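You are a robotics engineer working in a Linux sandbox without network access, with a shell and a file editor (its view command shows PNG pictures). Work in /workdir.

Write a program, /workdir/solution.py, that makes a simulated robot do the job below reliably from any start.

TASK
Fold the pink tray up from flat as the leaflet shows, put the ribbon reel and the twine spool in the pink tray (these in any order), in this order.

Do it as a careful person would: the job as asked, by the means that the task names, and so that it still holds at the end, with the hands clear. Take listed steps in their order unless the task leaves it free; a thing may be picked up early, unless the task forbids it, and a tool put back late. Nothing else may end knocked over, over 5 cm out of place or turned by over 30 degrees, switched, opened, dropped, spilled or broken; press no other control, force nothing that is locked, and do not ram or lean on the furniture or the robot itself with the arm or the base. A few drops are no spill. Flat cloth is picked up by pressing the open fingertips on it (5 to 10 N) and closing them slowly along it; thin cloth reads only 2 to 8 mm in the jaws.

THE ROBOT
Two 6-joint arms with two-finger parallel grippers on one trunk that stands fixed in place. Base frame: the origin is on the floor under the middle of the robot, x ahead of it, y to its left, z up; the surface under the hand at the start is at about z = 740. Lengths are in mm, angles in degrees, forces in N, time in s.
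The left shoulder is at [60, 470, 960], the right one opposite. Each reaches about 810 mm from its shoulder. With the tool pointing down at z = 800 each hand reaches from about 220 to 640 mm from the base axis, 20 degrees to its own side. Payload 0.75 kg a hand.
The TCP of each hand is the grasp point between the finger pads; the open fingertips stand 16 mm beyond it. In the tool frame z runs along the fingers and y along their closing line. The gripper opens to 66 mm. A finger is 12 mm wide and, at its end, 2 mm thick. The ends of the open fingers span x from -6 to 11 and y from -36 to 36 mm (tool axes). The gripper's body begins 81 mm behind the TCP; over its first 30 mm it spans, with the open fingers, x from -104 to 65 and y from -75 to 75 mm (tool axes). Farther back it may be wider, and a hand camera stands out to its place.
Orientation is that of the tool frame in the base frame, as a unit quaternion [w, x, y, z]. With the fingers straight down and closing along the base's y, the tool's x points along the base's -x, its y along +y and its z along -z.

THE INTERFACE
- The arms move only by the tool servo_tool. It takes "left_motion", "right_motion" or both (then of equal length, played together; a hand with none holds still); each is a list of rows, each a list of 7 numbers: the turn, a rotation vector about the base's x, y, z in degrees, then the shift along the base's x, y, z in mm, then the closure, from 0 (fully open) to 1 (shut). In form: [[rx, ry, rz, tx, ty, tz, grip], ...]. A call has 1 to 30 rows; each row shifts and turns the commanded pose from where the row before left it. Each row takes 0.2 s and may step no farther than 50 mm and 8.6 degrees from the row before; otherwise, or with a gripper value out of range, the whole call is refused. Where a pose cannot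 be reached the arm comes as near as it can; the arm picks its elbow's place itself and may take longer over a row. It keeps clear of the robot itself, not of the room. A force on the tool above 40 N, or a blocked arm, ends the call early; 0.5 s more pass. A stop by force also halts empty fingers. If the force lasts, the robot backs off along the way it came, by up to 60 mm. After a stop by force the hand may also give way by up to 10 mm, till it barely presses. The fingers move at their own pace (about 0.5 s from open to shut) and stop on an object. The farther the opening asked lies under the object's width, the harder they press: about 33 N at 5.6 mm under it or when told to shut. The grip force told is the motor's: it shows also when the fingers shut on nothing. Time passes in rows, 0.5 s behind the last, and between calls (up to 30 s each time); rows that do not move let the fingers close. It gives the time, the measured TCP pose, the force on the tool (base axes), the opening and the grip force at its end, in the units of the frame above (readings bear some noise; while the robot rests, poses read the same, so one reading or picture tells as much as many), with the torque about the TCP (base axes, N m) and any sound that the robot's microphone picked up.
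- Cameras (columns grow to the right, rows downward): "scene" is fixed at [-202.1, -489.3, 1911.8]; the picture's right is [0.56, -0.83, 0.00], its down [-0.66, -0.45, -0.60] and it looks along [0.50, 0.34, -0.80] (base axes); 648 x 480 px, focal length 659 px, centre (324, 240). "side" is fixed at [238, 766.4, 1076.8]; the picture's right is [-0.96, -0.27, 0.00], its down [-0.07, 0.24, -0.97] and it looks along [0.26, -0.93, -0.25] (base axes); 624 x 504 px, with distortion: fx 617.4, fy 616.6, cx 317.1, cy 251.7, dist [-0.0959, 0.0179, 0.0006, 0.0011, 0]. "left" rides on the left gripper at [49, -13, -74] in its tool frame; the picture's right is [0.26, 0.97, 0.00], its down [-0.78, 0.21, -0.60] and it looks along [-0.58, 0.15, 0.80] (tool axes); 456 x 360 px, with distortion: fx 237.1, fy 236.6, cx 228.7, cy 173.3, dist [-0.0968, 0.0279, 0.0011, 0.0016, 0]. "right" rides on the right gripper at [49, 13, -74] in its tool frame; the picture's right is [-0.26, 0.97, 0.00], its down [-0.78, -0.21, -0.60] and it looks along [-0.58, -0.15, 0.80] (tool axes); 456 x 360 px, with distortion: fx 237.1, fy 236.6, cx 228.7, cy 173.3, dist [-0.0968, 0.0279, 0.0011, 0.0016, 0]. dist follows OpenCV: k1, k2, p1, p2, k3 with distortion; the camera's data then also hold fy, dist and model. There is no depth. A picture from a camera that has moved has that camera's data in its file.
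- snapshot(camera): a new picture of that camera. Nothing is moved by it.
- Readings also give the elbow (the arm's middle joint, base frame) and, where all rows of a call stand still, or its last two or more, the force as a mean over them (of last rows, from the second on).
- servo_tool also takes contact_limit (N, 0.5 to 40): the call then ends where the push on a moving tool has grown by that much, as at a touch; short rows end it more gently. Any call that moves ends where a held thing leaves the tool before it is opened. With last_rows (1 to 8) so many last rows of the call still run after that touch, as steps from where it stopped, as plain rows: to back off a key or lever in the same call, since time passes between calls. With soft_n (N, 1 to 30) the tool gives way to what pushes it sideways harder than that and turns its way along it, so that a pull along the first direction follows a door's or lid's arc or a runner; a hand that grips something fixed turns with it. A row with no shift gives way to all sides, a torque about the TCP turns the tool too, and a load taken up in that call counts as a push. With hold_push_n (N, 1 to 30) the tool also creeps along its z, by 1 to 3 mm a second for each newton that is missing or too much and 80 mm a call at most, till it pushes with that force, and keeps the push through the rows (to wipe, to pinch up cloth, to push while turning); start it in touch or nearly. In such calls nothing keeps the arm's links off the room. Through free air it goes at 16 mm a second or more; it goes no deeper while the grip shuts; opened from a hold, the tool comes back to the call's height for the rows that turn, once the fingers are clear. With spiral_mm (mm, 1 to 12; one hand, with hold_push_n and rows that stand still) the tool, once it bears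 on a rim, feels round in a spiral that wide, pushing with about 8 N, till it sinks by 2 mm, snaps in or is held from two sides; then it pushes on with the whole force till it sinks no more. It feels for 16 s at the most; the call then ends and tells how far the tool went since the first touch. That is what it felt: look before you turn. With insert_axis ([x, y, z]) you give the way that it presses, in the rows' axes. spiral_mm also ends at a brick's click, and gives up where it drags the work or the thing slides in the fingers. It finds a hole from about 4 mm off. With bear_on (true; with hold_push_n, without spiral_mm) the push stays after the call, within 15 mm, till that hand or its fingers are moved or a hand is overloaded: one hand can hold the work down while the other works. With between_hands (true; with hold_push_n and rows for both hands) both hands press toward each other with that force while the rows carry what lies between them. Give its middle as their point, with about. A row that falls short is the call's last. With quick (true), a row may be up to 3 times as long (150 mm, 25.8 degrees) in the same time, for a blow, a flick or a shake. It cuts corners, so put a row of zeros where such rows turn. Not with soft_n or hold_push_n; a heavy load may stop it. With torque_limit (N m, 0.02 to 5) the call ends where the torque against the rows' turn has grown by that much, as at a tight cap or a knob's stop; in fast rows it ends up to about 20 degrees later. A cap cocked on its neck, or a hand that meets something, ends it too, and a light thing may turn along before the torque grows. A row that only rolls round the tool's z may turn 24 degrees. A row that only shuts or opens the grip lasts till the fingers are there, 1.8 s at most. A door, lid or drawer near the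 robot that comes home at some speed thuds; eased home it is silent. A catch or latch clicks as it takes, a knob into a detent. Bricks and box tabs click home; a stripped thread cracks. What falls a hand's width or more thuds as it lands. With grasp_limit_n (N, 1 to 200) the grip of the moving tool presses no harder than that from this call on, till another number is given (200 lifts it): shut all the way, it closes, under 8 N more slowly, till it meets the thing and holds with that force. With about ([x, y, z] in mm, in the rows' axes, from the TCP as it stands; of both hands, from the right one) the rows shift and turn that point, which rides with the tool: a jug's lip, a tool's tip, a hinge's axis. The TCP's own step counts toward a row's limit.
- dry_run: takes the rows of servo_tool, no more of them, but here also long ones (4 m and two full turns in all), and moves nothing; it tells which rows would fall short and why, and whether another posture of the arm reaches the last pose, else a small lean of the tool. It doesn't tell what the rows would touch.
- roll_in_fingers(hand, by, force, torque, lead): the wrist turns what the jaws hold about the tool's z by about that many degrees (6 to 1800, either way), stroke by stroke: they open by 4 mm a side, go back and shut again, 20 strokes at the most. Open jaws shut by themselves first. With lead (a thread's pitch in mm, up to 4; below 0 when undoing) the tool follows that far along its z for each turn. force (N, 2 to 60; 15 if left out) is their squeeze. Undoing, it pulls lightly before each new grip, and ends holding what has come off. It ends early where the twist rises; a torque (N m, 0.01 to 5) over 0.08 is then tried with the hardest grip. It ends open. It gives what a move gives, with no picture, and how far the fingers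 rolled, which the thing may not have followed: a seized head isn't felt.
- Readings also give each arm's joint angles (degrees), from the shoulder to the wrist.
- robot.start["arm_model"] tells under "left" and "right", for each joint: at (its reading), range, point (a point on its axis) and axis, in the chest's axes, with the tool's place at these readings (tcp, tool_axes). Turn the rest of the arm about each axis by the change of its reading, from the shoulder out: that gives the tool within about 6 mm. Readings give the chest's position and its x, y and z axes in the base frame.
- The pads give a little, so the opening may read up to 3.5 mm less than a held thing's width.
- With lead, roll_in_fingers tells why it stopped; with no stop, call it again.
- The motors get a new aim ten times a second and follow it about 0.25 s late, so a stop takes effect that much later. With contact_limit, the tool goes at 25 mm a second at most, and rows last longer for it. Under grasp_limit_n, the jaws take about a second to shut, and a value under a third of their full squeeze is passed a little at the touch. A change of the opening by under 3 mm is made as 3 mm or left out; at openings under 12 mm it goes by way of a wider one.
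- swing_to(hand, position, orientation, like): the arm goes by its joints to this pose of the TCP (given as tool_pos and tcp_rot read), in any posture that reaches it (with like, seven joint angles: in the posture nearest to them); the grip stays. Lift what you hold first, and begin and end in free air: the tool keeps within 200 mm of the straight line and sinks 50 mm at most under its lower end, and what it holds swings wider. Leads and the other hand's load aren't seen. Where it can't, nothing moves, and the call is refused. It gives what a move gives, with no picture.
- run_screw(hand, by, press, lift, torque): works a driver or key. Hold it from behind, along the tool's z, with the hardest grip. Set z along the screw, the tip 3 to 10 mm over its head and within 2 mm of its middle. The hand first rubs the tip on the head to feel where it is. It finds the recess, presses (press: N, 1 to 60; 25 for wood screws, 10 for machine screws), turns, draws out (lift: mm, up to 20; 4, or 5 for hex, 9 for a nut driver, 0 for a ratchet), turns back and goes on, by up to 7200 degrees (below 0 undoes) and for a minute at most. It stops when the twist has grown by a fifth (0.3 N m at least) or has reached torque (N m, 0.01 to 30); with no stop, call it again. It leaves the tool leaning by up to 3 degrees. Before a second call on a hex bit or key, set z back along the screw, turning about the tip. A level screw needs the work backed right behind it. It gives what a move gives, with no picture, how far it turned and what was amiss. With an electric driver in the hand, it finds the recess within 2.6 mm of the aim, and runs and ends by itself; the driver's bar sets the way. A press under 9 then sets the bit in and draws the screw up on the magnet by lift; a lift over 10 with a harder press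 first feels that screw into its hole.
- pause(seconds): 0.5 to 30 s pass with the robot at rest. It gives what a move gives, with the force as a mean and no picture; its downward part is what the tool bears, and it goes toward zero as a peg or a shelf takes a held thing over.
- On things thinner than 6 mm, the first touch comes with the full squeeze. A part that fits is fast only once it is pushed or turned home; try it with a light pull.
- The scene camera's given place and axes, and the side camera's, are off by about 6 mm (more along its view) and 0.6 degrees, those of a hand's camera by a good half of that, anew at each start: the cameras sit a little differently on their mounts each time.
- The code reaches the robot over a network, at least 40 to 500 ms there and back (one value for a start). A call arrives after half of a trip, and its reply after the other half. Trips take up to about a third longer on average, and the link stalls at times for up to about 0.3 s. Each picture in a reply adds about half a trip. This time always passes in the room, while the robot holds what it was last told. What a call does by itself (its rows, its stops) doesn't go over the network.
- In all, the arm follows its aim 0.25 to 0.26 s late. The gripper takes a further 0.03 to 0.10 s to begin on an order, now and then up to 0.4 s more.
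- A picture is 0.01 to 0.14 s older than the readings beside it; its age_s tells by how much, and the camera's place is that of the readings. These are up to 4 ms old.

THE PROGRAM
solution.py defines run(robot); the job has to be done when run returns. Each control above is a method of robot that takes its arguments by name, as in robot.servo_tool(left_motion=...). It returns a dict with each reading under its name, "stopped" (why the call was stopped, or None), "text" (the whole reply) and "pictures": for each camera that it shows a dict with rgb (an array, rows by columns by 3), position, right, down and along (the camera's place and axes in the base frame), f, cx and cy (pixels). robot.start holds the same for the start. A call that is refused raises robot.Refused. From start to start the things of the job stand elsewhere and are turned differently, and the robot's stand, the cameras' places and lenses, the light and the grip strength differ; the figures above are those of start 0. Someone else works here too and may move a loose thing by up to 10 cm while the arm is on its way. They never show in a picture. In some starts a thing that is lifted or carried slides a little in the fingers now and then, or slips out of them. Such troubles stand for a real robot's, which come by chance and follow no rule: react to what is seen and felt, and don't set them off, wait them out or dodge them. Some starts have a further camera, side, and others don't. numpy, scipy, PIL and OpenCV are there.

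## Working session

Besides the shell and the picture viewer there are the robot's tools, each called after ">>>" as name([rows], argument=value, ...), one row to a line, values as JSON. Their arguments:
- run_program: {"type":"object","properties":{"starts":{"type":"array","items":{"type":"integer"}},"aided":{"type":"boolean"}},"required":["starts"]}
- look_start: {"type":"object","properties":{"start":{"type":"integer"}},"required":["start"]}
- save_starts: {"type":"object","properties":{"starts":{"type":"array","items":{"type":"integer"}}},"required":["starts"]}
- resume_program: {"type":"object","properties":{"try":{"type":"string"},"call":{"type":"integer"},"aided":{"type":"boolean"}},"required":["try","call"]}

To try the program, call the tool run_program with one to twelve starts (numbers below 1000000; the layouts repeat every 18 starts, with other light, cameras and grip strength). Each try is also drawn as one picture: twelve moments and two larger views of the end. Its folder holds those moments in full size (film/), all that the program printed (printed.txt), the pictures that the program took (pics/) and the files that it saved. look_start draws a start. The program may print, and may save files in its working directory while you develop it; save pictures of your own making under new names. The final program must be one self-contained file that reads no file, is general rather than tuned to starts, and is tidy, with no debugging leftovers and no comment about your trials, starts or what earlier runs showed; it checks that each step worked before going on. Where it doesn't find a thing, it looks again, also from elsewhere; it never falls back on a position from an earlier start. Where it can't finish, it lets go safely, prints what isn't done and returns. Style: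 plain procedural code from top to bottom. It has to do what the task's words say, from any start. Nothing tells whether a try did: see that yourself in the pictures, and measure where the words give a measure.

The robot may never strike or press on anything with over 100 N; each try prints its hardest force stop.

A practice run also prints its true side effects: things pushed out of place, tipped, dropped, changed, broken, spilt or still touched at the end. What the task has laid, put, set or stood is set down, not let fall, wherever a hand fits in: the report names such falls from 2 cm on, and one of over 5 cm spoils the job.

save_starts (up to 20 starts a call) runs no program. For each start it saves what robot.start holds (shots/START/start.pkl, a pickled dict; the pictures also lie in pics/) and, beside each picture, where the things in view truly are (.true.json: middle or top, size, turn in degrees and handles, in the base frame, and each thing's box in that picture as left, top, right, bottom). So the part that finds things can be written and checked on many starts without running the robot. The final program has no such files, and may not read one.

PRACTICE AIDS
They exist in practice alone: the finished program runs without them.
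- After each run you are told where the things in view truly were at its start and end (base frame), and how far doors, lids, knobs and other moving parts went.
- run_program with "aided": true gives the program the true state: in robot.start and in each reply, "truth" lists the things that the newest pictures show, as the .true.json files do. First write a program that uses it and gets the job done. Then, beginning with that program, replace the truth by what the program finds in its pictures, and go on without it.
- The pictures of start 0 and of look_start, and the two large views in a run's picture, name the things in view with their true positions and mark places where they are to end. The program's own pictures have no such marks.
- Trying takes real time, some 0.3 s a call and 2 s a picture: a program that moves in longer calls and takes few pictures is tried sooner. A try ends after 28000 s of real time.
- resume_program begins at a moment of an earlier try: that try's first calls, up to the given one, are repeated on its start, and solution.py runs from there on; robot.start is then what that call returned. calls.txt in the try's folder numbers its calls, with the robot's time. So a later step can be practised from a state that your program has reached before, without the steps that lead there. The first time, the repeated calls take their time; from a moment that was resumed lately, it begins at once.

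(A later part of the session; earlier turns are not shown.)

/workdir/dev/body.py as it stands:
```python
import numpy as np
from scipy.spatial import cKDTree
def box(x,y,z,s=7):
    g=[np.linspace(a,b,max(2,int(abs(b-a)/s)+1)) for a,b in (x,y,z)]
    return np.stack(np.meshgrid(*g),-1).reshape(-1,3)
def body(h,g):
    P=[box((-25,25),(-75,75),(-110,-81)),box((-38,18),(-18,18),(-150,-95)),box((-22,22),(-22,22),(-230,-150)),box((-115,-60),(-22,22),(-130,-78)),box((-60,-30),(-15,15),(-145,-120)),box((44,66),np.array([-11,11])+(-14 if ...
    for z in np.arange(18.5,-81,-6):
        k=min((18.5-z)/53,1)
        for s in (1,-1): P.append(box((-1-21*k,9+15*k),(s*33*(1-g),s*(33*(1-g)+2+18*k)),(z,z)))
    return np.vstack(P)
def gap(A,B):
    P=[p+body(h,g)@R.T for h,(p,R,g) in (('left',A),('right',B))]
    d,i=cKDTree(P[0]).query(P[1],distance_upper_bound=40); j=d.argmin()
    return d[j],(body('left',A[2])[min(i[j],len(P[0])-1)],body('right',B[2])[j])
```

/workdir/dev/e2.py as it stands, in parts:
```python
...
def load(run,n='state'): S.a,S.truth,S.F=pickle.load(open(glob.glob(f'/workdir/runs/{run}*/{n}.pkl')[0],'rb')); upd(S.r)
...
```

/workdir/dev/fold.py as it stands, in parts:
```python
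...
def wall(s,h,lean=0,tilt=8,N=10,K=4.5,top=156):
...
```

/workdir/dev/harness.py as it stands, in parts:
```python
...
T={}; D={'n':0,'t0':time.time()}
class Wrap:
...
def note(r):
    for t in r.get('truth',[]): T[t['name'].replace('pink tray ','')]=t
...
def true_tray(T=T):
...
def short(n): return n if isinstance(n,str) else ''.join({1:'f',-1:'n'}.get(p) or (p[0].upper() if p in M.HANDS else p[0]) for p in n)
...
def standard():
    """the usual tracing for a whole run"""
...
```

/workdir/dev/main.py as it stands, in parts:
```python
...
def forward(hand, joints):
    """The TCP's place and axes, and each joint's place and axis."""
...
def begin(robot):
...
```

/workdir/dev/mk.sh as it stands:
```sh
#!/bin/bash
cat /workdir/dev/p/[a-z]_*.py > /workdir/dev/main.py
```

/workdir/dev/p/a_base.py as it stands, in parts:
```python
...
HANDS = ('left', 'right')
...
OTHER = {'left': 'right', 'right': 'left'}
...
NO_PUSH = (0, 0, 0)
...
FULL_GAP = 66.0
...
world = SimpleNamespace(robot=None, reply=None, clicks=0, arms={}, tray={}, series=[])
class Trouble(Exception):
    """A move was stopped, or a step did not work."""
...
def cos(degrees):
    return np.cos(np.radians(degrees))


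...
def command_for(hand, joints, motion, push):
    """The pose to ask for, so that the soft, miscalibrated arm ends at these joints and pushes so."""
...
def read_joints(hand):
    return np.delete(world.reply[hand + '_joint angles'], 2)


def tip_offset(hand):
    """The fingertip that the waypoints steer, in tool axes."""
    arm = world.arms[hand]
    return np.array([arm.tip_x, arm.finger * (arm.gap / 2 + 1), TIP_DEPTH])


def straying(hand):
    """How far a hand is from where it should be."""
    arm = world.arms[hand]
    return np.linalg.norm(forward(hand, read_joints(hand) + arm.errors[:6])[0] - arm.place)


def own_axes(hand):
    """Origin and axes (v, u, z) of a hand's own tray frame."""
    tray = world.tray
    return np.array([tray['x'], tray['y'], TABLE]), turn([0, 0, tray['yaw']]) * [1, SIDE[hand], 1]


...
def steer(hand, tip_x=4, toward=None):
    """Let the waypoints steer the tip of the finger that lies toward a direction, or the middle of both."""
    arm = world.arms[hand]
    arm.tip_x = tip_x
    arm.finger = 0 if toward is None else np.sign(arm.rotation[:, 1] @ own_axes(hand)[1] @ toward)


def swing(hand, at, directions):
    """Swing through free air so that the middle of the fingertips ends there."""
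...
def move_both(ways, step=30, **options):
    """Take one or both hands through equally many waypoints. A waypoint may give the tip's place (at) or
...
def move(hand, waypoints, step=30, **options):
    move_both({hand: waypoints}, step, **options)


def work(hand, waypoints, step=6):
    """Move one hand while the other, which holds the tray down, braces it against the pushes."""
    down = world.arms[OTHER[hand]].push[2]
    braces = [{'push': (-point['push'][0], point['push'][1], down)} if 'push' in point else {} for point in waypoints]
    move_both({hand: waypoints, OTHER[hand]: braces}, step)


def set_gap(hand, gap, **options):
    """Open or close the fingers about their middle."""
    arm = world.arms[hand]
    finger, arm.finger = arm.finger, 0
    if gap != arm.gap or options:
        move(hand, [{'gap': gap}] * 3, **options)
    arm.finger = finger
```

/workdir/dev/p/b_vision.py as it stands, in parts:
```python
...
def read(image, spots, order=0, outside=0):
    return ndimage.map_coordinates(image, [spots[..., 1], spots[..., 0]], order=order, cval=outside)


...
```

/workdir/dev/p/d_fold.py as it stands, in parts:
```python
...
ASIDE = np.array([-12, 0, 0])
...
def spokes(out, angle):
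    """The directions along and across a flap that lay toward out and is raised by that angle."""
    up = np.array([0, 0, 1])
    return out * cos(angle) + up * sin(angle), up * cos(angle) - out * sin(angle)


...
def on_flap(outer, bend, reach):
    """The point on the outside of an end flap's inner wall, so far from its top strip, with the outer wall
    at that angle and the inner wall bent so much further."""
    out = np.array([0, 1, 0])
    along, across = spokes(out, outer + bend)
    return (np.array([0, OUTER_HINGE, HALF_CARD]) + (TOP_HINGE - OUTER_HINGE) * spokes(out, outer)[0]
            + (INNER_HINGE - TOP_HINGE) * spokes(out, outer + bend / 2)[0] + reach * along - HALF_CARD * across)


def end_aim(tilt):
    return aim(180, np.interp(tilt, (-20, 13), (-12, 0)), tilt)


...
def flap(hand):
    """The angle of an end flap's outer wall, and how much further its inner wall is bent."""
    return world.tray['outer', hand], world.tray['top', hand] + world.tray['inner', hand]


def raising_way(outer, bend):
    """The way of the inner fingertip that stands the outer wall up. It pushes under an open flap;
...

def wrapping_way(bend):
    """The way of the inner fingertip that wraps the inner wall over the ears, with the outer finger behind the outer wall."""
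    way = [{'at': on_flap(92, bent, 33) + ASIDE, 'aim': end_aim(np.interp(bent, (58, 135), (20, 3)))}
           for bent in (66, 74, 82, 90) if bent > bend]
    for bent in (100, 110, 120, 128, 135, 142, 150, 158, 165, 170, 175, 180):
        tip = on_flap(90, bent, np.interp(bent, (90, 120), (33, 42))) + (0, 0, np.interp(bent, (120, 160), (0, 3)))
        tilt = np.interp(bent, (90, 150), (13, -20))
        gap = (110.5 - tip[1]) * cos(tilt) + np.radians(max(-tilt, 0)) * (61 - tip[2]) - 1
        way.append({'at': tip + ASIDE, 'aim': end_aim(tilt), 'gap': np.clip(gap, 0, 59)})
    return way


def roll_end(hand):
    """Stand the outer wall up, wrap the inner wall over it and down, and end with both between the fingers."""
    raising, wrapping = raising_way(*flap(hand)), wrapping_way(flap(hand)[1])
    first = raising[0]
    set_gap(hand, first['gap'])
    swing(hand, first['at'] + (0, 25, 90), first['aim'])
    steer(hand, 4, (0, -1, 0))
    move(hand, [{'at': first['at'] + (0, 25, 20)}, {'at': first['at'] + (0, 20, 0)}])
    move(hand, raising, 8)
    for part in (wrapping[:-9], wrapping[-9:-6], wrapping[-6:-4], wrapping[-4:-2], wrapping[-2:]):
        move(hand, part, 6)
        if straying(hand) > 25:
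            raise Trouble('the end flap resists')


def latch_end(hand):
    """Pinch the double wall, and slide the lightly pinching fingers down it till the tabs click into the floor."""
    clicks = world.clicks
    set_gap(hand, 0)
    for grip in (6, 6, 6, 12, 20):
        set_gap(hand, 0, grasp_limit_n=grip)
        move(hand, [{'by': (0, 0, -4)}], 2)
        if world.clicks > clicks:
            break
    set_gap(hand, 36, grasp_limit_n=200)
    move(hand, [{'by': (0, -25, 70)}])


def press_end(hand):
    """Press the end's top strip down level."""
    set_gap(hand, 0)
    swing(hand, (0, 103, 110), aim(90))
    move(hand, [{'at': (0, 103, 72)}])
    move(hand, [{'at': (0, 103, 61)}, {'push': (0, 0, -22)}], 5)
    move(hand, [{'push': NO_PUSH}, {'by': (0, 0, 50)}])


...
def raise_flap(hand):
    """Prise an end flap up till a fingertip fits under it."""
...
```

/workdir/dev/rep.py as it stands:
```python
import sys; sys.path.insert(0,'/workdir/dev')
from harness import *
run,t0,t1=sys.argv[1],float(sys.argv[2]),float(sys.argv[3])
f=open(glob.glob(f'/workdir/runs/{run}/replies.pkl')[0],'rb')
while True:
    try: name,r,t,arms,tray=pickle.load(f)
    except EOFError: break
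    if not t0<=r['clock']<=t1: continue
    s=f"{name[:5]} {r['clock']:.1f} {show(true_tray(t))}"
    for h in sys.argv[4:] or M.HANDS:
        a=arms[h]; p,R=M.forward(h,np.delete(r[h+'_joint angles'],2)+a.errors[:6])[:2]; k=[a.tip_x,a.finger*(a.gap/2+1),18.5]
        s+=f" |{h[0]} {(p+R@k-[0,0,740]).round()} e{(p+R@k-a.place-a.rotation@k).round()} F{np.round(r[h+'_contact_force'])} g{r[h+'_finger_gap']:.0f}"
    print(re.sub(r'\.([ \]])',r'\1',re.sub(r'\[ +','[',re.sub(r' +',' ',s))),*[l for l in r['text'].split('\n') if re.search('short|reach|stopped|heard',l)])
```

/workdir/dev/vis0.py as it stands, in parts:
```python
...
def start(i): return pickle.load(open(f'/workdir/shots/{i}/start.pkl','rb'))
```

```bash
cd /workdir; F='s/ e[fn]L=[0-9]*//g; s/ w[fn]=[0-9]*//g; s/ [oti]L=[0-9]*//g'; python3 dev/rep.py 054_start1 788 826 right | sed "$F" | cut -c1-200; echo; python3 dev/rep.py 054_start8 765 807 right | sed "$F"| cut -c1-200; echo;  python3 dev/rep.py 054_start4 880 923 right | sed "$F"| cut -c1-200
```

```text
servo 789.6 x=351 y=-15 enR=88 oR=10 efR=90 |r [311 -194 86] e[0 -0 -2] F[2 2 -2] g0
swing 791.4 x=351 y=-15 enR=88 oR=10 efR=90 |r [340 -257 92] e[1 1 1] F[6 3 -3] g0
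servo 792.8 x=351 y=-15 enR=88 oR=10 efR=90 |r [340 -256 1] e[0 -3 -1] F[-4 -3 4] g0
servo 799.3 x=351 y=-14 enR=89 iR=6 tR=7 oR=72 efR=90 |r [340 -131 97] e[3 -43 16] F[-4 -6 1] g28
servo 801.5 x=351 y=-14 enR=90 iR=13 tR=44 oR=90 efR=90 |r [341 -92 79] e[3 -5 -2] F[-6 -10 4] g58
servo 804.3 x=351 y=-14 enR=90 iR=14 tR=100 oR=90 efR=90 |r [342 -79 44] e[4 0 3] F[-5 -8 5] g45
servo 805.4 x=351 y=-14 enR=90 iR=33 tR=100 oR=90 efR=90 |r [341 -87 33] e[3 2 3] F[-3 -5 5] g42
servo 806.4 x=351 y=-14 enR=90 iR=42 tR=99 oR=90 efR=90 |r [341 -92 31] e[3 6 7] F[3 8 1] g36
servo 807.9 x=351 y=-14 enR=90 iR=56 tR=99 oR=90 efR=90 |r [341 -100 30] e[2 7 10] F[3 8 1] g30
servo 809.3 x=351 y=-14 enR=90 iR=68 tR=93 oR=90 efR=90 |r [340 -104 31] e[2 10 12] F[3 9 4] g25
servo 810.5 x=351 y=-14 enR=94 iR=81 tR=83 oR=90 efR=94 |r [339 -116 34] e[1 10 11] F[-3 -3 9] g22
servo 811.7 x=351 y=-14 enR=92 iR=84 tR=82 oR=90 efR=92 |r [340 -117 34] e[2 9 12] F[-3 -1 9] g22
servo 813.2 x=351 y=-14 enR=90 iR=84 tR=82 oR=90 efR=90 |r [341 -116 30] e[3 9 12] F[-2 -2 16] g25
servo 814.3 x=351 y=-14 enR=90 iR=84 tR=82 oR=90 efR=90 |r [341 -117 30] e[3 9 12] F[-2 0 9] g25
servo 815.8 x=351 y=-14 enR=90 iR=84 tR=81 oR=90 efR=90 |r [341 -116 26] e[3 9 11] F[-3 -3 15] g27
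servo 817.0 x=351 y=-14 enR=90 iR=84 tR=81 oR=90 efR=90 |r [340 -117 26] e[3 9 11] F[-1 2 9] g27
servo 818.4 x=351 y=-14 enR=90 iR=84 tR=81 oR=90 efR=90 |r [341 -116 21] e[3 9 11] F[-4 -4 16] g29
servo 819.6 x=351 y=-14 enR=90 iR=86 tR=80 oR=90 efR=90 |r [341 -117 22] e[3 9 11] F[-1 -0 11] g28
servo 820.6 x=351 y=-14 enR=90 iR=87 tR=80 oR=90 efR=90 |r [341 -116 22] e[3 9 15] F[-5 -6 20] g28
servo 821.9 x=351 y=-14 enR=92 iR=104 tR=70 oR=90 efR=92 |r [341 -120 21] e[3 6 14] F[-3 -4 15] g22
servo 822.9 x=351 y=-14 enR=91 iR=109 tR=69 oR=90 efR=91 |r [342 -121 21] e[4 4 18] F[-7 -8 26] g20
servo 824.1 x=351 y=-14 enR=90 iR=93 tR=76 oR=89 efR=90 |r [340 -120 9] e[2 6 6] F[2 4 3] g36
servo 825.3 x=351 y=-14 enR=88 iR=58 tR=56 oR=52 efR=90 |r [339 -83 66] e[0 -0 -0] F[0 -2 -3] g36

servo 767.4 x=356 y=-19 yaw=-1 enR=88 oR=10 efR=89 |r [315 -192 87] e[1 1 -1] F[3 4 -2] g0
swing 769.3 x=356 y=-19 yaw=-1 enR=88 oR=10 efR=89 |r [342 -257 92] e[0 -0 0] F[6 2 -4] g0
servo 770.9 x=356 y=-19 yaw=-1 enR=88 oR=10 efR=89 |r [341 -254 1] e[-1 -2 -0] F[-5 -2 5] g0
servo 777.7 x=356 y=-18 yaw=-1 enR=89 oR=73 tR=7 iR=6 efR=89 |r [344 -130 99] e[2 -43 18] F[-4 -6 2] g28
servo 780.0 x=356 y=-18 yaw=-1 enR=90 oR=90 tR=45 iR=13 efR=90 |r [344 -90 81] e[3 -3 -1] F[-6 -9 2] g58
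servo 782.9 x=356 y=-18 yaw=-1 enR=90 oR=90 tR=99 iR=12 efR=90 |r [344 -78 44] e[2 0 3] F[-4 -7 4] g45
servo 784.3 x=356 y=-18 yaw=-1 enR=90 oR=90 tR=100 iR=31 efR=90 |r [345 -85 34] e[3 3 5] F[-2 -7 5] g42
servo 785.4 x=356 y=-18 yaw=-1 enR=90 oR=90 tR=99 iR=41 efR=90 |r [344 -92 32] e[2 6 8] F[3 6 -0] g37
servo 786.7 x=356 y=-18 yaw=-1 enR=90 oR=90 tR=99 iR=59 efR=90 |r [345 -101 29] e[3 6 9] F[2 7 -0] g27
servo 788.4 x=356 y=-18 yaw=-1 enR=90 oR=90 tR=98 iR=60 efR=90 |r [344 -104 30] e[1 10 12] F[3 10 6] g25
servo 789.7 x=356 y=-18 yaw=-1 enR=93 oR=90 tR=91 iR=70 efR=93 |r [343 -116 34] e[2 9 11] F[-1 -1 8] g24
servo 791.1 x=356 y=-18 yaw=-1 enR=90 oR=90 tR=90 iR=72 efR=90 |r [343 -116 34] e[1 9 11] F[-3 -4 9] g24
servo 792.8 x=356 y=-18 yaw=-1 enR=90 oR=90 tR=90 iR=72 efR=90 |r [344 -116 31] e[3 9 12] F[-1 1 15] g26
servo 794.1 x=356 y=-18 yaw=-1 enR=90 oR=90 tR=90 iR=72 efR=90 |r [344 -116 31] e[2 9 12] F[-3 -2 8] g26
servo 795.7 x=356 y=-18 yaw=-1 enR=90 oR=90 tR=89 iR=72 efR=90 |r [344 -115 28] e[3 10 13] F[-1 1 17] g28
servo 797.0 x=356 y=-18 yaw=-1 enR=90 oR=90 tR=89 iR=72 efR=90 |r [344 -117 28] e[3 9 13] F[0 2 10] g28
servo 798.7 x=356 y=-18 yaw=-1 enR=90 oR=90 tR=89 iR=72 efR=90 |r [345 -115 22] e[4 9 12] F[-3 -2 17] g31
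servo 800.0 x=356 y=-18 yaw=-1 enR=90 oR=90 tR=87 iR=76 efR=90 |r [345 -117 23] e[3 9 12] F[-0 1 10] g30
servo 801.1 x=356 y=-18 yaw=-1 enR=90 oR=90 tR=86 iR=76 efR=90 |r [345 -115 22] e[4 9 16] F[-4 -4 20] g30
servo 802.5 x=356 y=-17 yaw=-1 enR=93 oR=90 tR=74 iR=96 efR=93 |r [345 -118 23] e[3 7 16] F[-4 -4 18] g25
servo 803.6 x=356 y=-17 yaw=-1 enR=92 oR=90 tR=71 iR=101 efR=92 |r [345 -119 22] e[4 6 20] F[-5 -5 27] g23
servo 805.0 x=356 y=-17 yaw=-1 enR=90 oR=89 tR=79 iR=89 efR=90 |r [343 -120 8] e[2 5 6] F[-1 -0 3] g36
servo 806.3 x=356 y=-17 yaw=-1 enR=89 oR=52 tR=57 iR=52 efR=89 |r [342 -82 65] e[-1 1 -1] F[0 -1 -4] g36

servo 881.6 x=348 y=-15 yaw=1 oR=8 enR=86 efR=88 |r [318 -194 87] e[0 -1 -1] F[2 2 -2] g0
swing 883.6 x=348 y=-15 yaw=1 oR=8 enR=86 efR=88 |r [345 -254 92] e[-0 0 0] F[6 3 -3] g0
servo 885.1 x=348 y=-15 yaw=1 oR=8 enR=86 efR=88 |r [346 -253 1] e[1 -4 -0] F[-4 -2 4] g0
servo 892.0 x=348 y=-14 yaw=1 tR=7 iR=6 oR=72 enR=89 efR=89 |r [345 -128 98] e[3 -44 17] F[-5 -6 0] g28
servo 894.4 x=348 y=-14 yaw=1 tR=42 iR=13 oR=90 enR=90 efR=90 |r [345 -89 81] e[3 -5 -1] F[-4 -8 3] g58
servo 897.4 x=348 y=-14 yaw=1 tR=99 iR=12 oR=90 enR=90 efR=90 |r [344 -75 45] e[2 -0 4] F[-4 -7 4] g45
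servo 898.8 x=348 y=-14 yaw=1 tR=100 iR=32 oR=90 enR=90 efR=90 |r [344 -81 34] e[2 4 5] F[-3 -5 4] g42
servo 899.9 x=348 y=-14 yaw=1 tR=99 iR=42 oR=90 enR=90 efR=90 |r [344 -88 31] e[2 7 8] F[2 6 -1] g37
servo 901.6 x=348 y=-14 yaw=1 tR=99 iR=55 oR=90 enR=90 efR=90 |r [344 -96 30] e[1 7 10] F[0 2 1] g30
servo 903.2 x=348 y=-14 yaw=1 tR=94 iR=66 oR=90 enR=90 efR=90 |r [344 -101 30] e[2 10 12] F[2 8 5] g25
servo 904.6 x=348 y=-14 yaw=1 tR=87 iR=75 oR=90 enR=92 efR=92 |r [344 -112 35] e[2 10 12] F[-4 -3 8] g23
servo 906.0 x=348 y=-14 yaw=1 tR=85 iR=79 oR=90 enR=90 efR=90 |r [343 -113 35] e[1 9 12] F[-2 -5 7] g23
servo 907.7 x=348 y=-14 yaw=1 tR=85 iR=79 oR=90 enR=90 efR=90 |r [344 -112 31] e[2 9 13] F[-1 2 13] g25
servo 909.0 x=348 y=-14 yaw=1 tR=85 iR=79 oR=90 enR=90 efR=90 |r [345 -113 31] e[2 9 12] F[1 6 8] g25
servo 910.8 x=348 y=-14 yaw=1 tR=84 iR=79 oR=90 enR=90 efR=90 |r [345 -112 27] e[3 9 12] F[-2 -1 13] g27
servo 912.1 x=348 y=-14 yaw=1 tR=84 iR=80 oR=90 enR=90 efR=90 |r [345 -113 27] e[3 9 13] F[-2 -2 7] g27
servo 913.8 x=348 y=-14 yaw=1 tR=84 iR=80 oR=90 enR=90 efR=90 |r [345 -112 22] e[3 10 12] F[-3 -4 14] g30
servo 915.2 x=348 y=-14 yaw=1 tR=83 iR=82 oR=90 enR=90 efR=90 |r [345 -112 23] e[3 10 12] F[2 4 8] g29
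servo 916.4 x=348 y=-14 yaw=1 tR=83 iR=82 oR=90 enR=90 efR=90 |r [346 -112 21] e[3 10 15] F[-3 -1 18] g30
servo 918.2 x=348 y=-14 yaw=1 tR=69 iR=106 oR=90 enR=92 efR=92 |r [346 -117 21] e[3 5 14] F[-3 -3 15] g21
servo 919.4 x=348 y=-13 yaw=1 tR=80 iR=101 oR=90 enR=90 efR=90 |r [346 -118 20] e[4 3 17] F[-8 -11 26] g18 heard: click, click
servo 920.8 x=348 y=-13 yaw=1 tR=80 iR=100 oR=90 enR=90 efR=90 |r [345 -119 9] e[3 3 6] F[-0 -0 5] g36
servo 922.2 x=348 y=-13 yaw=1 tR=80 iR=100 oR=90 enR=90 efR=90 |r [343 -81 67] e[0 -2 1] F[2 -0 -4] g36
```

```bash
cd /workdir; cat > dev/rep2.py <<'EOF'
import sys; sys.path.insert(0,'/workdir/dev')
from harness import *
run,t0,t1=sys.argv[1],float(sys.argv[2]),float(sys.argv[3]); keys=sys.argv[4].split(',')
f=open(glob.glob(f'/workdir/runs/{run}/replies.pkl')[0],'rb'); last=None
while True:
    try: name,r,t,arms,tray=pickle.load(f)
    except EOFError: break
    if not t0<=r['clock']<=t1: continue
    tt={short(k):v for k,v in true_tray(t).items()}
    s=' '.join(f"{k}={tt.get(k,0):.1f}" for k in keys)
    if s!=last: print(name[:5],r['clock'],s)
    last=s
EOF
python3 dev/rep2.py 054_start2 669 752 wf,wn,oL,tL; echo; python3 dev/rep2.py 054_start1 561 650 wf,wn,oL,tL; echo;  python3 dev/rep2.py 054_start4 615 700 wf,wn,oL,tL; echo; python3 dev/rep2.py 054_start8 601 690 wf,wn,oL,tL
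```

```text
swing 671.5 wf=80.1 wn=85.7 oL=0.0 tL=-0.1
servo 675.7 wf=92.0 wn=85.7 oL=0.0 tL=-0.1
servo 688.4 wf=92.0 wn=92.0 oL=0.0 tL=-0.1
servo 709.5 wf=92.0 wn=92.0 oL=1.8 tL=0.6
servo 711.4 wf=92.0 wn=92.0 oL=0.8 tL=0.8
servo 719.4 wf=92.0 wn=92.0 oL=10.7 tL=14.4
servo 722.0 wf=92.0 wn=92.0 oL=27.2 tL=11.8
servo 724.6 wf=92.0 wn=92.0 oL=34.1 tL=8.0
servo 725.9 wf=92.0 wn=92.0 oL=9.9 tL=-0.2
servo 741.1 wf=92.0 wn=92.0 oL=74.1 tL=7.1
servo 743.6 wf=92.0 wn=92.0 oL=90.5 tL=45.4
servo 746.9 wf=91.4 wn=91.4 oL=89.1 tL=74.4
servo 748.9 wf=91.4 wn=91.4 oL=88.9 tL=74.9
servo 750.1 wf=91.4 wn=91.4 oL=87.6 tL=76.7
servo 751.8 wf=91.4 wn=91.4 oL=88.6 tL=76.0

swing 562.8 wf=80.3 wn=83.2 oL=0.0 tL=-0.2
servo 566.1 wf=92.0 wn=83.2 oL=0.0 tL=-0.2
servo 570.8 wf=90.9 wn=83.2 oL=0.0 tL=-0.2
servo 577.0 wf=90.9 wn=92.0 oL=0.0 tL=-0.2
servo 581.7 wf=90.9 wn=90.5 oL=0.0 tL=-0.2
servo 594.8 wf=90.9 wn=90.5 oL=1.8 tL=0.7
servo 596.4 wf=90.9 wn=90.5 oL=0.7 tL=0.9
servo 603.8 wf=90.9 wn=90.5 oL=15.8 tL=12.0
servo 606.1 wf=90.9 wn=90.5 oL=26.9 tL=12.7
servo 608.3 wf=90.9 wn=90.5 oL=34.7 tL=8.2
servo 609.3 wf=90.9 wn=90.5 oL=9.6 tL=-0.2
servo 623.1 wf=90.9 wn=90.5 oL=73.0 tL=7.3
servo 625.4 wf=90.9 wn=90.5 oL=90.5 tL=43.6
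servo 628.2 wf=90.9 wn=90.5 oL=90.4 tL=99.1
servo 629.4 wf=90.9 wn=90.5 oL=90.4 tL=99.7
servo 630.4 wf=90.9 wn=90.5 oL=90.4 tL=99.2
servo 631.3 wf=90.9 wn=90.5 oL=90.4 tL=99.4
servo 632.8 wf=90.9 wn=90.5 oL=90.4 tL=91.9
servo 634.5 wf=90.8 wn=90.4 oL=90.5 tL=73.5
servo 635.7 wf=90.8 wn=90.4 oL=90.5 tL=69.3
servo 641.0 wf=90.8 wn=90.4 oL=90.5 tL=69.2
servo 642.5 wf=90.8 wn=90.4 oL=90.5 tL=69.1
servo 644.2 wf=90.8 wn=90.4 oL=90.5 tL=68.6
servo 646.3 wf=90.8 wn=90.4 oL=90.4 tL=69.7
servo 647.3 wf=90.8 wn=90.4 oL=90.4 tL=70.7
servo 648.5 wf=90.8 wn=90.4 oL=89.9 tL=69.4

swing 615.0 wf=82.2 wn=83.3 oL=0.0 tL=-0.1
servo 621.7 wf=92.0 wn=83.3 oL=0.0 tL=-0.1
servo 626.8 wf=91.9 wn=83.3 oL=0.0 tL=-0.1
servo 633.6 wf=91.8 wn=92.0 oL=0.0 tL=-0.1
servo 653.6 wf=91.8 wn=92.0 oL=1.9 tL=0.8
servo 655.4 wf=91.8 wn=92.0 oL=0.8 tL=0.8
servo 663.4 wf=91.8 wn=92.0 oL=16.1 tL=11.6
servo 665.9 wf=91.8 wn=92.0 oL=28.5 tL=10.9
servo 668.3 wf=91.8 wn=92.0 oL=34.5 tL=8.0
servo 669.5 wf=91.8 wn=92.0 oL=9.7 tL=-0.2
servo 684.3 wf=91.8 wn=92.0 oL=74.1 tL=6.8
servo 686.7 wf=91.8 wn=92.0 oL=90.5 tL=43.7
servo 689.7 wf=91.4 wn=91.4 oL=88.8 tL=75.7
servo 691.2 wf=91.4 wn=91.4 oL=88.7 tL=76.0
servo 692.6 wf=91.4 wn=91.4 oL=88.3 tL=76.2
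servo 694.3 wf=91.2 wn=91.3 oL=88.8 tL=90.5
servo 696.0 wf=91.0 wn=91.2 oL=89.1 tL=72.7
servo 697.3 wf=91.0 wn=91.2 oL=90.4 tL=68.6
servo 698.7 wf=91.0 wn=91.2 oL=90.4 tL=70.0

swing 603.1 wf=80.7 wn=85.3 oL=0.0 tL=-0.2
servo 606.8 wf=92.0 wn=85.3 oL=0.0 tL=-0.2
servo 611.8 wf=91.0 wn=85.3 oL=0.0 tL=-0.2
servo 618.5 wf=90.9 wn=92.0 oL=0.0 tL=-0.2
servo 638.5 wf=90.9 wn=92.0 oL=1.6 tL=0.3
servo 640.2 wf=90.9 wn=92.0 oL=0.8 tL=0.3
servo 648.1 wf=90.9 wn=92.0 oL=15.2 tL=12.0
servo 650.6 wf=90.9 wn=92.0 oL=28.0 tL=11.1
servo 653.0 wf=90.9 wn=92.0 oL=35.1 tL=7.9
servo 654.1 wf=90.9 wn=92.0 oL=9.8 tL=-0.2
servo 668.9 wf=90.9 wn=92.0 oL=73.2 tL=7.0
servo 671.2 wf=90.9 wn=92.0 oL=90.5 tL=43.8
servo 674.1 wf=90.9 wn=91.3 oL=90.4 tL=92.0
servo 676.2 wf=90.9 wn=91.3 oL=90.4 tL=99.7
servo 677.8 wf=90.9 wn=91.2 oL=90.4 tL=99.6
servo 679.5 wf=90.9 wn=91.2 oL=90.3 tL=99.4
servo 681.2 wf=90.9 wn=91.2 oL=90.4 tL=87.0
servo 683.1 wf=90.9 wn=91.2 oL=90.4 tL=69.5
servo 684.4 wf=90.9 wn=91.2 oL=90.4 tL=73.0
servo 686.3 wf=90.9 wn=91.2 oL=90.4 tL=79.7
servo 687.6 wf=90.9 wn=91.2 oL=89.6 tL=79.8
```

```bash
cd /workdir; ls runs | tail -20; for r in 054_start2:727 054_start1:787 054_start8:764 054_start4:671 054_start2:669; do d=${r%:*}; t=${r#*:}; echo $d; grep -n " $t\.\| $((t-1))\." runs/$d/calls.txt | cut -c1-140; done; head -3 runs/054_start2/calls.txt | cut -c1-200
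```

```text
044_start9
045_start1
045_start9
046_start1
047_start1
048_start1
049_start1
049_start4
049_start9
050_start1
051_start1
051_start2
051_start4
051_start8
052_start4
053_start4
054_start1
054_start2
054_start4
054_start8
054_start2
277:277 727.1 s swing_to
278:278 727.4 s snapshot
054_start1
370:370 786.6 s swing_to
371:371 786.7 s snapshot
054_start8
325:325 764.2 s swing_to
326:326 764.4 s snapshot
054_start4
274:274 670.7 s swing_to
275:275 670.9 s snapshot
054_start2
250:250 668.7 s swing_to
251:251 669.0 s snapshot
1 1.3 s swing_to
2 2.8 s swing_to
3 4.6 s swing_to
```

```bash
cd /workdir; python3 dev/rep.py 054_start2 748 760 right | sed 's/ e[fn][RL]=[0-9]*//g; s/ w[fn]=[0-9]*//g' | cut -c1-200; python3 dev/rep.py 054_start1 880 890 left | sed 's/ e[fn][RL]=[0-9]*//g; s/ w[fn]=[0-9]*//g' | cut -c1-200; nproc; free -g | head -2; python3 - <<'EOF'
import sys; sys.path.insert(0,'/workdir/dev')
from harness import *
f=open('/workdir/runs/054_start2/replies.pkl','rb')
while True:
    try: name,r,t,arms,tray=pickle.load(f)
    except EOFError: break
    if 749<r['clock']<757:
        print(r['clock'], r['left_tool_pos'], arms['left'].sent[0], M.forward('left',np.delete(r['left_joint angles'],2))[0], r['right_tool_pos'], arms['right'].sent[0])
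        if r['stopped']: print(r['text'])
EOF
```

```text
servo 748.9 x=347 y=-14 iL=62 tL=75 oL=89 |r [376 -60 2] e[1 -1 1] F[0 -1 15] g0
servo 750.1 x=347 y=-14 iL=71 tL=77 oL=88 |r [376 -60 2] e[1 -1 1] F[0 -1 15] g0
servo 751.8 x=347 y=-14 iL=81 tL=76 oL=89 |r [376 -60 2] e[1 -1 1] F[0 -2 4] g0 stopped in row 2 (left hand): the held thing left the tool; the commanded pose is now the measured one
servo 755.8 x=346 y=-9 yaw=-1 iL=42 tL=43 oL=50 |r [376 -60 2] e[1 -0 1] F[-0 -1 0] g0
servo 759.6 x=346 y=-9 yaw=-1 iL=42 tL=43 oL=50 |r [377 -78 139] e[2 -19 138] F[0 0 -5] g0
servo 881.0 x=351 y=-13 tL=91 iL=89 oL=90 iR=73 tR=69 oR=86 |l [376 36 1] e[1 1 -0] F[2 -1 15] g0
servo 882.5 x=351 y=-13 tL=91 iL=89 oL=90 iR=80 tR=71 oR=88 |l [376 36 1] e[1 1 -0] F[1 -1 15] g0
servo 883.4 x=351 y=-13 tL=91 iL=89 oL=90 iR=84 tR=80 oR=89 |l [376 36 1] e[1 1 -0] F[1 -1 14] g0
servo 884.9 x=352 y=-14 tL=91 iL=89 oL=90 iR=109 tR=70 oR=90 |l [377 35 2] e[2 0 1] F[2 -3 2] g0 stopped in row 2 (right hand): the held thing left the tool; the commanded pose is now the measured one
servo 888.6 x=351 y=-14 tL=91 iL=89 oL=90 iR=108 tR=70 oR=90 |l [376 35 2] e[1 1 1] F[-0 2 0] g0
2
               total        used        free      shared  buff/cache   available
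Mem:               3           0           1           0           2           3
750.1 [334.3, 82.5, 791.9] [335.3  80.7 802.4] [334.1  82.8 791.6] [375.3, -70.7, 760.9] [370.3 -76.6 749.8]
751.8 [334.1, 86.2, 791.9] [335.6  85.8 797.8] [333.7  86.2 791.6] [375.3, -70.6, 760.9] [370.3 -76.6 749.8]
clock: 751.8
left_tool_pos: [334.1, 86.2, 791.9]
left_tcp_rot: [0.087, -0.027, 0.984, 0.153]
left_contact_force: [-1.1, 2.8, 0.5]
left_ft_torque: [-0.18, 0.05, -0.07]
left_finger_gap: 28.8
left_gripper_force: 2.7
left_joint angles: [61.5, 43.7, 0.0, 77.8, -17.7, 70.9, 72.2]
left_elbow: [178.8, 250.0, 1136.1]
right_tool_pos: [375.3, -70.6, 760.9]
right_tcp_rot: [-0.105, 0.728, 0.674, 0.076]
right_contact_force: [0.5, -2.0, 3.8]
right_ft_torque: [0.06, -0.04, -0.01]
right_finger_gap: 0.0
right_gripper_force: 14.5
right_joint angles: [47.3, 41.4, 0.0, 88.3, 17.0, 41.7, 129.9]
right_elbow: [225.1, -291.0, 1145.9]
left joints allow a turn about the tool's z of: [240.0, -100.0]
chest position: [0.0, 0.0, 960.0]
chest axes: [[1.0, 0.0, 0.0001], [0.0, 1.0, 0.0], [-0.0001, 0.0, 1.0]]
stopped in row 2 (left hand): the held thing left the tool; the commanded pose is now the measured one
755.8 [326.5, 70.5, 896.4] [335.6  85.8 797.8] [326.2  70.6 896.2] [375.3, -70.1, 761.2] [370.3 -76.6 749.8]
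```

```bash
cd /workdir; cp -r dev/p dev/p054; python3 - <<'EOF'
import re
p='dev/p/a_base.py'; s=open(p).read()
s=s.replace('''def tip_offset(hand):''','''def anchor(hand):
    """Plan on from where a hand is, as the robot does after a stop."""
    arm = world.arms[hand]
    arm.sent = forward(hand, read_joints(hand))[:2]
    arm.joints = read_joints(hand) + arm.errors[:6]
    arm.place, arm.rotation = forward(hand, arm.joints)[:2]
    if arm.gap > 0:
        arm.gap = min(world.reply[hand + '_finger_gap'], FULL_GAP)


def tip_offset(hand):''')
s=s.replace('''def work(hand, waypoints, step=6):
    """Move one hand while the other, which holds the tray down, braces it against the pushes."""
    down = world.arms[OTHER[hand]].push[2]
    braces = [{'push': (-point['push'][0], point['push'][1], down)} if 'push' in point else {} for point in waypoints]
    move_both({hand: waypoints, OTHER[hand]: braces}, step)
''','''def work(hand, waypoints, step=6):
    """Move one hand while the other, which holds the tray down, braces it against the pushes."""
    down = world.arms[OTHER[hand]].push[2]
    braces = [{'push': (-point['push'][0], point['push'][1], down)} if 'push' in point else {} for point in waypoints]
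    move_both({hand: waypoints, OTHER[hand]: braces}, step)


def work_on(hand, waypoints, step=6):
    """Like work, waypoint by waypoint. The robot stops where a flap loses touch with a finger: then go on from there."""
    for waypoint in waypoints:
        try:
            work(hand, [waypoint], step)
        except Trouble as trouble:
            if 'left the tool' not in str(trouble):
                raise
            for either in HANDS:
                anchor(either)
            work(hand, [waypoint], step)
        if straying(hand) > 25:
            raise Trouble('the flap resists')
''')
open(p,'w').write(s)
p='dev/p/d_fold.py'; s=open(p).read()
s=s.replace("spokes(out, outer + bend / 2)[0] + reach","spokes(out, outer + min(0.75 * bend, 90))[0] + reach")
a=s.index('def wrapping_way'); b=s.index('def press_end')
s=s[:a]+'''def wrapping_way(bend):
    """The way of the inner fingertip that wraps the inner wall over the ears and down. It slides toward
    that wall's edge for leverage, while the outer finger backs the outer wall."""
    way = []
    for bent in (72, 84, 96, 108, 120, 132, 144, 156, 164, 172, 180):
        tip = on_flap(90, bent, np.interp(bent, (66, 120), (33, REACH))) + (0, 0, np.interp(bent, (150, 170), (0, 3)))
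        tilt = np.interp(bent, (58, 90, 150, 156, 180), (20, 13, -20, -20, TILT))
        gap = (110.5 - tip[1]) * cos(tilt) + np.radians(max(-tilt, 0)) * (61 - tip[2]) - 1
        if bent > min(bend, 90):
            way.append({'at': tip + ASIDE, 'aim': end_aim(tilt), 'gap': np.clip(gap, 0, 59) if bent > 90 else 59,
                        'push': np.interp(bent, (60, 115, 160), (0, 3, 7)) * spokes(np.array([0, 1, 0]), 90 + bent)[1]})
    return way


REACH, TILT = 48, -20


def roll_end(hand):
    """Stand the outer wall up, wrap the inner wall over it and down, and end with both between the fingers."""
    raising, wrapping = raising_way(*flap(hand)), wrapping_way(flap(hand)[1])
    first = raising[0]
    set_gap(hand, first['gap'])
    swing(hand, first['at'] + (0, 25, 90), first['aim'])
    steer(hand, 4, (0, -1, 0))
    move(hand, [{'at': first['at'] + (0, 25, 20)}, {'at': first['at'] + (0, 20, 0)}])
    move(hand, raising, 8)
    work_on(hand, wrapping)


def latch_end(hand):
    """Pinch the double wall, and slide the lightly pinching fingers down it till the tabs click into the floor."""
    clicks = world.clicks
    set_gap(hand, 0)
    work(hand, [{'push': NO_PUSH}])
    for grip in (6, 6, 12):
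        set_gap(hand, 0, grasp_limit_n=grip)
        move(hand, [{'by': (0, 0, -4)}], 2)
        if world.clicks > clicks:
            break
    set_gap(hand, 36, grasp_limit_n=200)
    move(hand, [{'by': (0, -25, 70)}])


'''+s[b:]
open(p,'w').write(s)
p='dev/harness.py'; s=open(p).read()
s+='''
def restore(robot):
    """state at a resumed call; gives the wrapped robot"""
    standard(); rb=Wrap(robot); clock=robot.start['clock']; best=None
    for d in [x for x in sorted(glob.glob('/workdir/runs/*_start*/states.pkl')) if x[14:17]>='051']:
        f=open(d,'rb')
        while True:
            try: e=pickle.load(f)
            except Exception: break
            if abs(e[1]-clock)<.45 and e[2] and np.linalg.norm(e[2]['arms']['left'].sent[0]-robot.start['left_tool_pos'])<25 and (best is None or abs(e[1]-clock)<=abs(best[1][1]-clock)): best=(d,e)
    d,e=best; print('resumed',d[14:-11],e[0]); M.begin(rb); vars(M.world).update(e[2]); T.update(e[3]); note(robot.start)
    return rb
def follow(hand,keys=('o','t','i')):
    """print a line after every call"""
    call=M.call
    def call2(c,**k):
        try: call(c,**k)
        finally:
            w=M.world; a=w.arms[hand]; p,R=M.forward(hand,M.read_joints(hand)+a.errors[:6])[:2]; o,A=M.own_axes(hand); kk=M.tip_offset(hand); k2=kk.copy(); k2[1]=a.finger*(w.reply[hand+'_finger_gap']/2+1)
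            t={short(n):v for n,v in true_tray().items()}; H=hand[0].upper()
            s=f"{w.reply['clock']:.0f} "+' '.join(f"{q}{t.get(q+H,0):.0f}" for q in keys)+f" y{t['y']:.0f} {(A.T@(p+R@k2-o)).round()} e{(A.T@(p+R@kk-a.place-a.rotation@kk)).round()} g{w.reply[hand+'_finger_gap']:.0f}"
            print(re.sub(r'\\.([ \\]])',r'\\1',re.sub(r'\\[ +','[',re.sub(r' +',' ',s))).replace('-0 ','0 ').replace('-0]','0]'))
    M.call=call2
'''
open(p,'w').write(s)
EOF
dev/mk.sh; cat > solution.py <<'EOF'
import sys; sys.path.insert(0,'/workdir/dev')
from harness import *
def run(robot):
    restore(robot); w=M.world
    hand=max(M.HANDS,key=lambda h:w.arms[h].place[2])
    M.raise_flap(hand)
    follow(hand)
    M.roll_end(hand); M.latch_end(hand)
EOF
```

```text
(no output)
```

>>> resume_program(try="054_start8", call=325, aided=true)

```text
start 8: the program ran to its end; ended at 811 s after 29 calls; force stops 0; side effects: ct box is still touched; picture: runs/055_start8/film.png
truly, at the start (base frame, mm): pink tray middle [429.0, -105.0, 741.0], turned -60.0 degrees; ribbon reel middle [548.0, 305.0, 750.0], turned -75.0 degrees; pink tray inside top [432.0, -103.0, 743.0], turned -60.0 degrees; twine spool middle [587.0, -405.0, 755.0], turned 121.0 degrees; pink tray left inner wall middle [329.0, 70.0, 741.0], turned to 0.0 degrees (shut 90.0, open 0.0); pink tray left wall top middle [344.0, 42.0, 741.0], turned to 0.0 degrees (shut 90.0, open 0.0); pink tray right front ear middle [414.0, -269.0, 741.0], turned to 0.0 degrees (shut 90.0, open 0.0); pink tray left outer wall middle [360.0, 14.0, 741.0], turned to 0.0 degrees (shut 90.0, open 0.0); pink tray left back ear middle [444.0, 58.0, 741.0], turned to 0.0 degrees (shut 90.0, open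 0.0); pink tray front wall middle [346.0, -153.0, 741.0], turned to 0.0 degrees (shut 90.0, open 0.0); pink tray left front ear middle [280.0, -35.0, 741.0], turned to 0.0 degrees (shut 90.0, open 0.0); pink tray right outer wall middle [497.0, -225.0, 741.0], turned to 0.0 degrees (shut 90.0, open 0.0); pink tray right wall top middle [513.0, -253.0, 741.0], turned to 0.0 degrees (shut 90.0, open 0.0); pink tray right inner wall middle [529.0, -280.0, 741.0], turned to 0.0 degrees (shut 90.0, open 0.0); pink tray back wall middle [512.0, -58.0, 741.0], turned to 0.0 degrees (shut 90.0, open 0.0); pink tray right back ear middle [577.0, -175.0, 741.0], turned to 0.0 degrees (shut 90.0, open 0.0)
truly, at the end (base frame, mm): pink tray middle [360.0, -20.0, 741.0], turned -91.0 degrees; ribbon reel middle [548.0, 305.0, 750.0], turned -75.0 degrees; pink tray inside top [364.0, -20.0, 743.0], turned -91.0 degrees; twine spool middle [587.0, -405.0, 755.0], turned 121.0 degrees; pink tray left inner wall middle [362.0, 81.0, 771.0], turned to 88.6 degrees (shut 90.0, open 0.0); pink tray left back ear middle [398.0, 84.0, 769.0], turned to 89.6 degrees (shut 90.0, open 0.0); pink tray left outer wall middle [362.0, 88.0, 771.0], turned to 89.5 degrees (shut 90.0, open 0.0); pink tray right wall top middle [359.0, -126.0, 800.0], turned to 79.3 degrees (shut 90.0, open 0.0); pink tray left wall top middle [362.0, 85.0, 799.0], turned to 90.7 degrees (shut 90.0, open 0.0); pink tray left front ear middle [325.0, 85.0, 769.0], turned to 89.6 degrees (shut 90.0, open 0.0); pink tray right inner wall middle [359.0, -122.0, 772.0], turned to 99.9 degrees (shut 90.0, open 0.0); pink tray back wall middle [426.0, -21.0, 771.0], turned to 90.8 degrees (shut 90.0, open 0.0);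 pink tray right outer wall middle [359.0, -129.0, 771.0], turned to 89.6 degrees (shut 90.0, open 0.0); pink tray right front ear middle [323.0, -125.0, 769.0], turned to 89.6 degrees (shut 90.0, open 0.0); pink tray right back ear middle [395.0, -126.0, 769.0], turned to 89.6 degrees (shut 90.0, open 0.0); pink tray front wall middle [294.0, -20.0, 771.0], turned to 91.1 degrees (shut 90.0, open 0.0)
truly, parts that move: pink tray left inner wall turns from 90 (shut) to 0 (open) degrees: 0 at the start, 0 to 110.5 on the way, 88.6 at the end; pink tray left wall top turns from 90 (shut) to 0 (open) degrees: 0 at the start, -0.2 to 99.7 on the way, 90.7 at the end; pink tray right front ear turns from 90 (shut) to 0 (open) degrees: 0 at the start, -58.4 to 148.4 on the way, 89.6 at the end; pink tray left outer wall turns from 90 (shut) to 0 (open) degrees: 0 at the start, 0 to 90.5 on the way, 89.5 at the end; pink tray left back ear turns from 90 (shut) to 0 (open) degrees: 0 at the start, -47 to 152.8 on the way, 89.6 at the end; pink tray front wall turns from 90 (shut) to 0 (open) degrees: 0 at the start, 0 to 154.7 on the way, 91.1 at the end; pink tray left front ear turns from 90 (shut) to 0 (open) degrees: 0 at the start, -58.4 to 149.9 on the way, 89.6 at the end; pink tray right outer wall turns from 90 (shut) to 0 (open) degrees: 0 at the start, 0 to 90.5 on the way, 89.6 at the end
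resumed 054_start8 pre
 look v1 t766 q1.07 x=354/356 y=-14/-19 yaw=0/-1 oR=10/10 tR=-7/-0 iR=6/0 | efL=90 iL=89 oL=90 wf=91 tL=91 enL=90 wn=91 enR=88 efR=89
770 o10 t0 i0 y-19 [-39 179 90] e[1 0 0] g0
772 o10 t0 i0 y-19 [-11 246 93] e[1 0 0] g0
774 o10 t0 i0 y-19 [-13 242 2] e[-1 2 -1] g0
781 o73 t7 i6 y-17 [-9 129 93] e[3 43 18] g29
783 o90 t46 i13 y-17 [-9 77 81] e[3 4 -1] g59
784 o90 t57 i13 y-17 [-9 73 75] e[3 3 -1] g59
785 o90 t70 i12 y-17 [-10 68 68] e[2 3 0] g59
786 o90 t86 i10 y-17 [-10 64 57] e[2 3 -2] g48
788 o90 t99 i12 y-17 [-10 61 46] e[2 3 -2] g51
789 o90 t100 i25 y-17 [-10 63 35] e[2 4 -2] g51
790 o90 t100 i41 y-17 [-10 69 24] e[2 5 -4] g51
792 o90 t99 i57 y-17 [-10 79 16] e[2 8 -6] g48
793 o90 t99 i60 y-17 [-10 82 16] e[2 2 -1] g44
794 o89 t98 i62 y-17 [-11 83 17] e[1 -3 1] g39
795 o89 t92 i71 y-19 [-10 88 19] e[2 -4 4] g33
  STOP stopped in row 2 (right hand): the held thing left the tool; the commanded pose is now the measured one
796 o89 t73 i99 y-19 [-11 95 21] e[1 -4 6] g27
798 o89 t73 i100 y-20 [-10 97 21] e[2 -3 7] g25
799 o90 t68 i112 y-21 [-11 111 26] e[2 -2 7] g17
801 o90 t68 i112 y-20 [-10 102 23] e[3 -2 7] g17
802 o90 t69 i111 y-20 [-10 110 26] e[3 -2 7] g18
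803 o90 t70 i110 y-20 [-9 101 23] e[3 -2 11] g18
804 o90 t71 i109 y-20 [-10 111 26] e[3 -2 11] g18
806 o90 t77 i103 y-20 [-8 102 22] e[4 -2 15] g18
807 o90 t77 i103 y-20 [-9 111 26] e[4 -2 15] g18
808 o90 t79 i102 y-20 [-9 102 22] e[4 -2 18] g18
810 o90 t79 i100 y-20 [-9 108 16] e[4 -5 9] g36
811 o90 t79 i100 y-20 [-7 66 82] e[5 -4 11] g36
 latch_end t811 x=360 y=-20 yaw=-1 efL=90 iL=89 oL=90 wf=91 tL=91 enL=90 iR=100 tR=79 wn=91 enR=90 oR=90 efR=90 |r [-7 66 82] e[5 -4 11] F[0 -0 -5] g36
```

```bash
cd /workdir; python3 - <<'EOF'
p='dev/p/a_base.py'; s=open(p).read()
s=s.replace('''    arm.sent = forward(hand, read_joints(hand))[:2]
    arm.joints = read_joints(hand) + arm.errors[:6]
    arm.place, arm.rotation = forward(hand, arm.joints)[:2]
''','''    arm.joints = read_joints(hand) + arm.errors[:6]
    arm.place, arm.rotation = forward(hand, arm.joints)[:2]
    arm.sent = command_for(hand, arm.joints, np.zeros(6), np.zeros(3))
''')
open(p,'w').write(s)
EOF
dev/mk.sh
```

```text
(no output)
```

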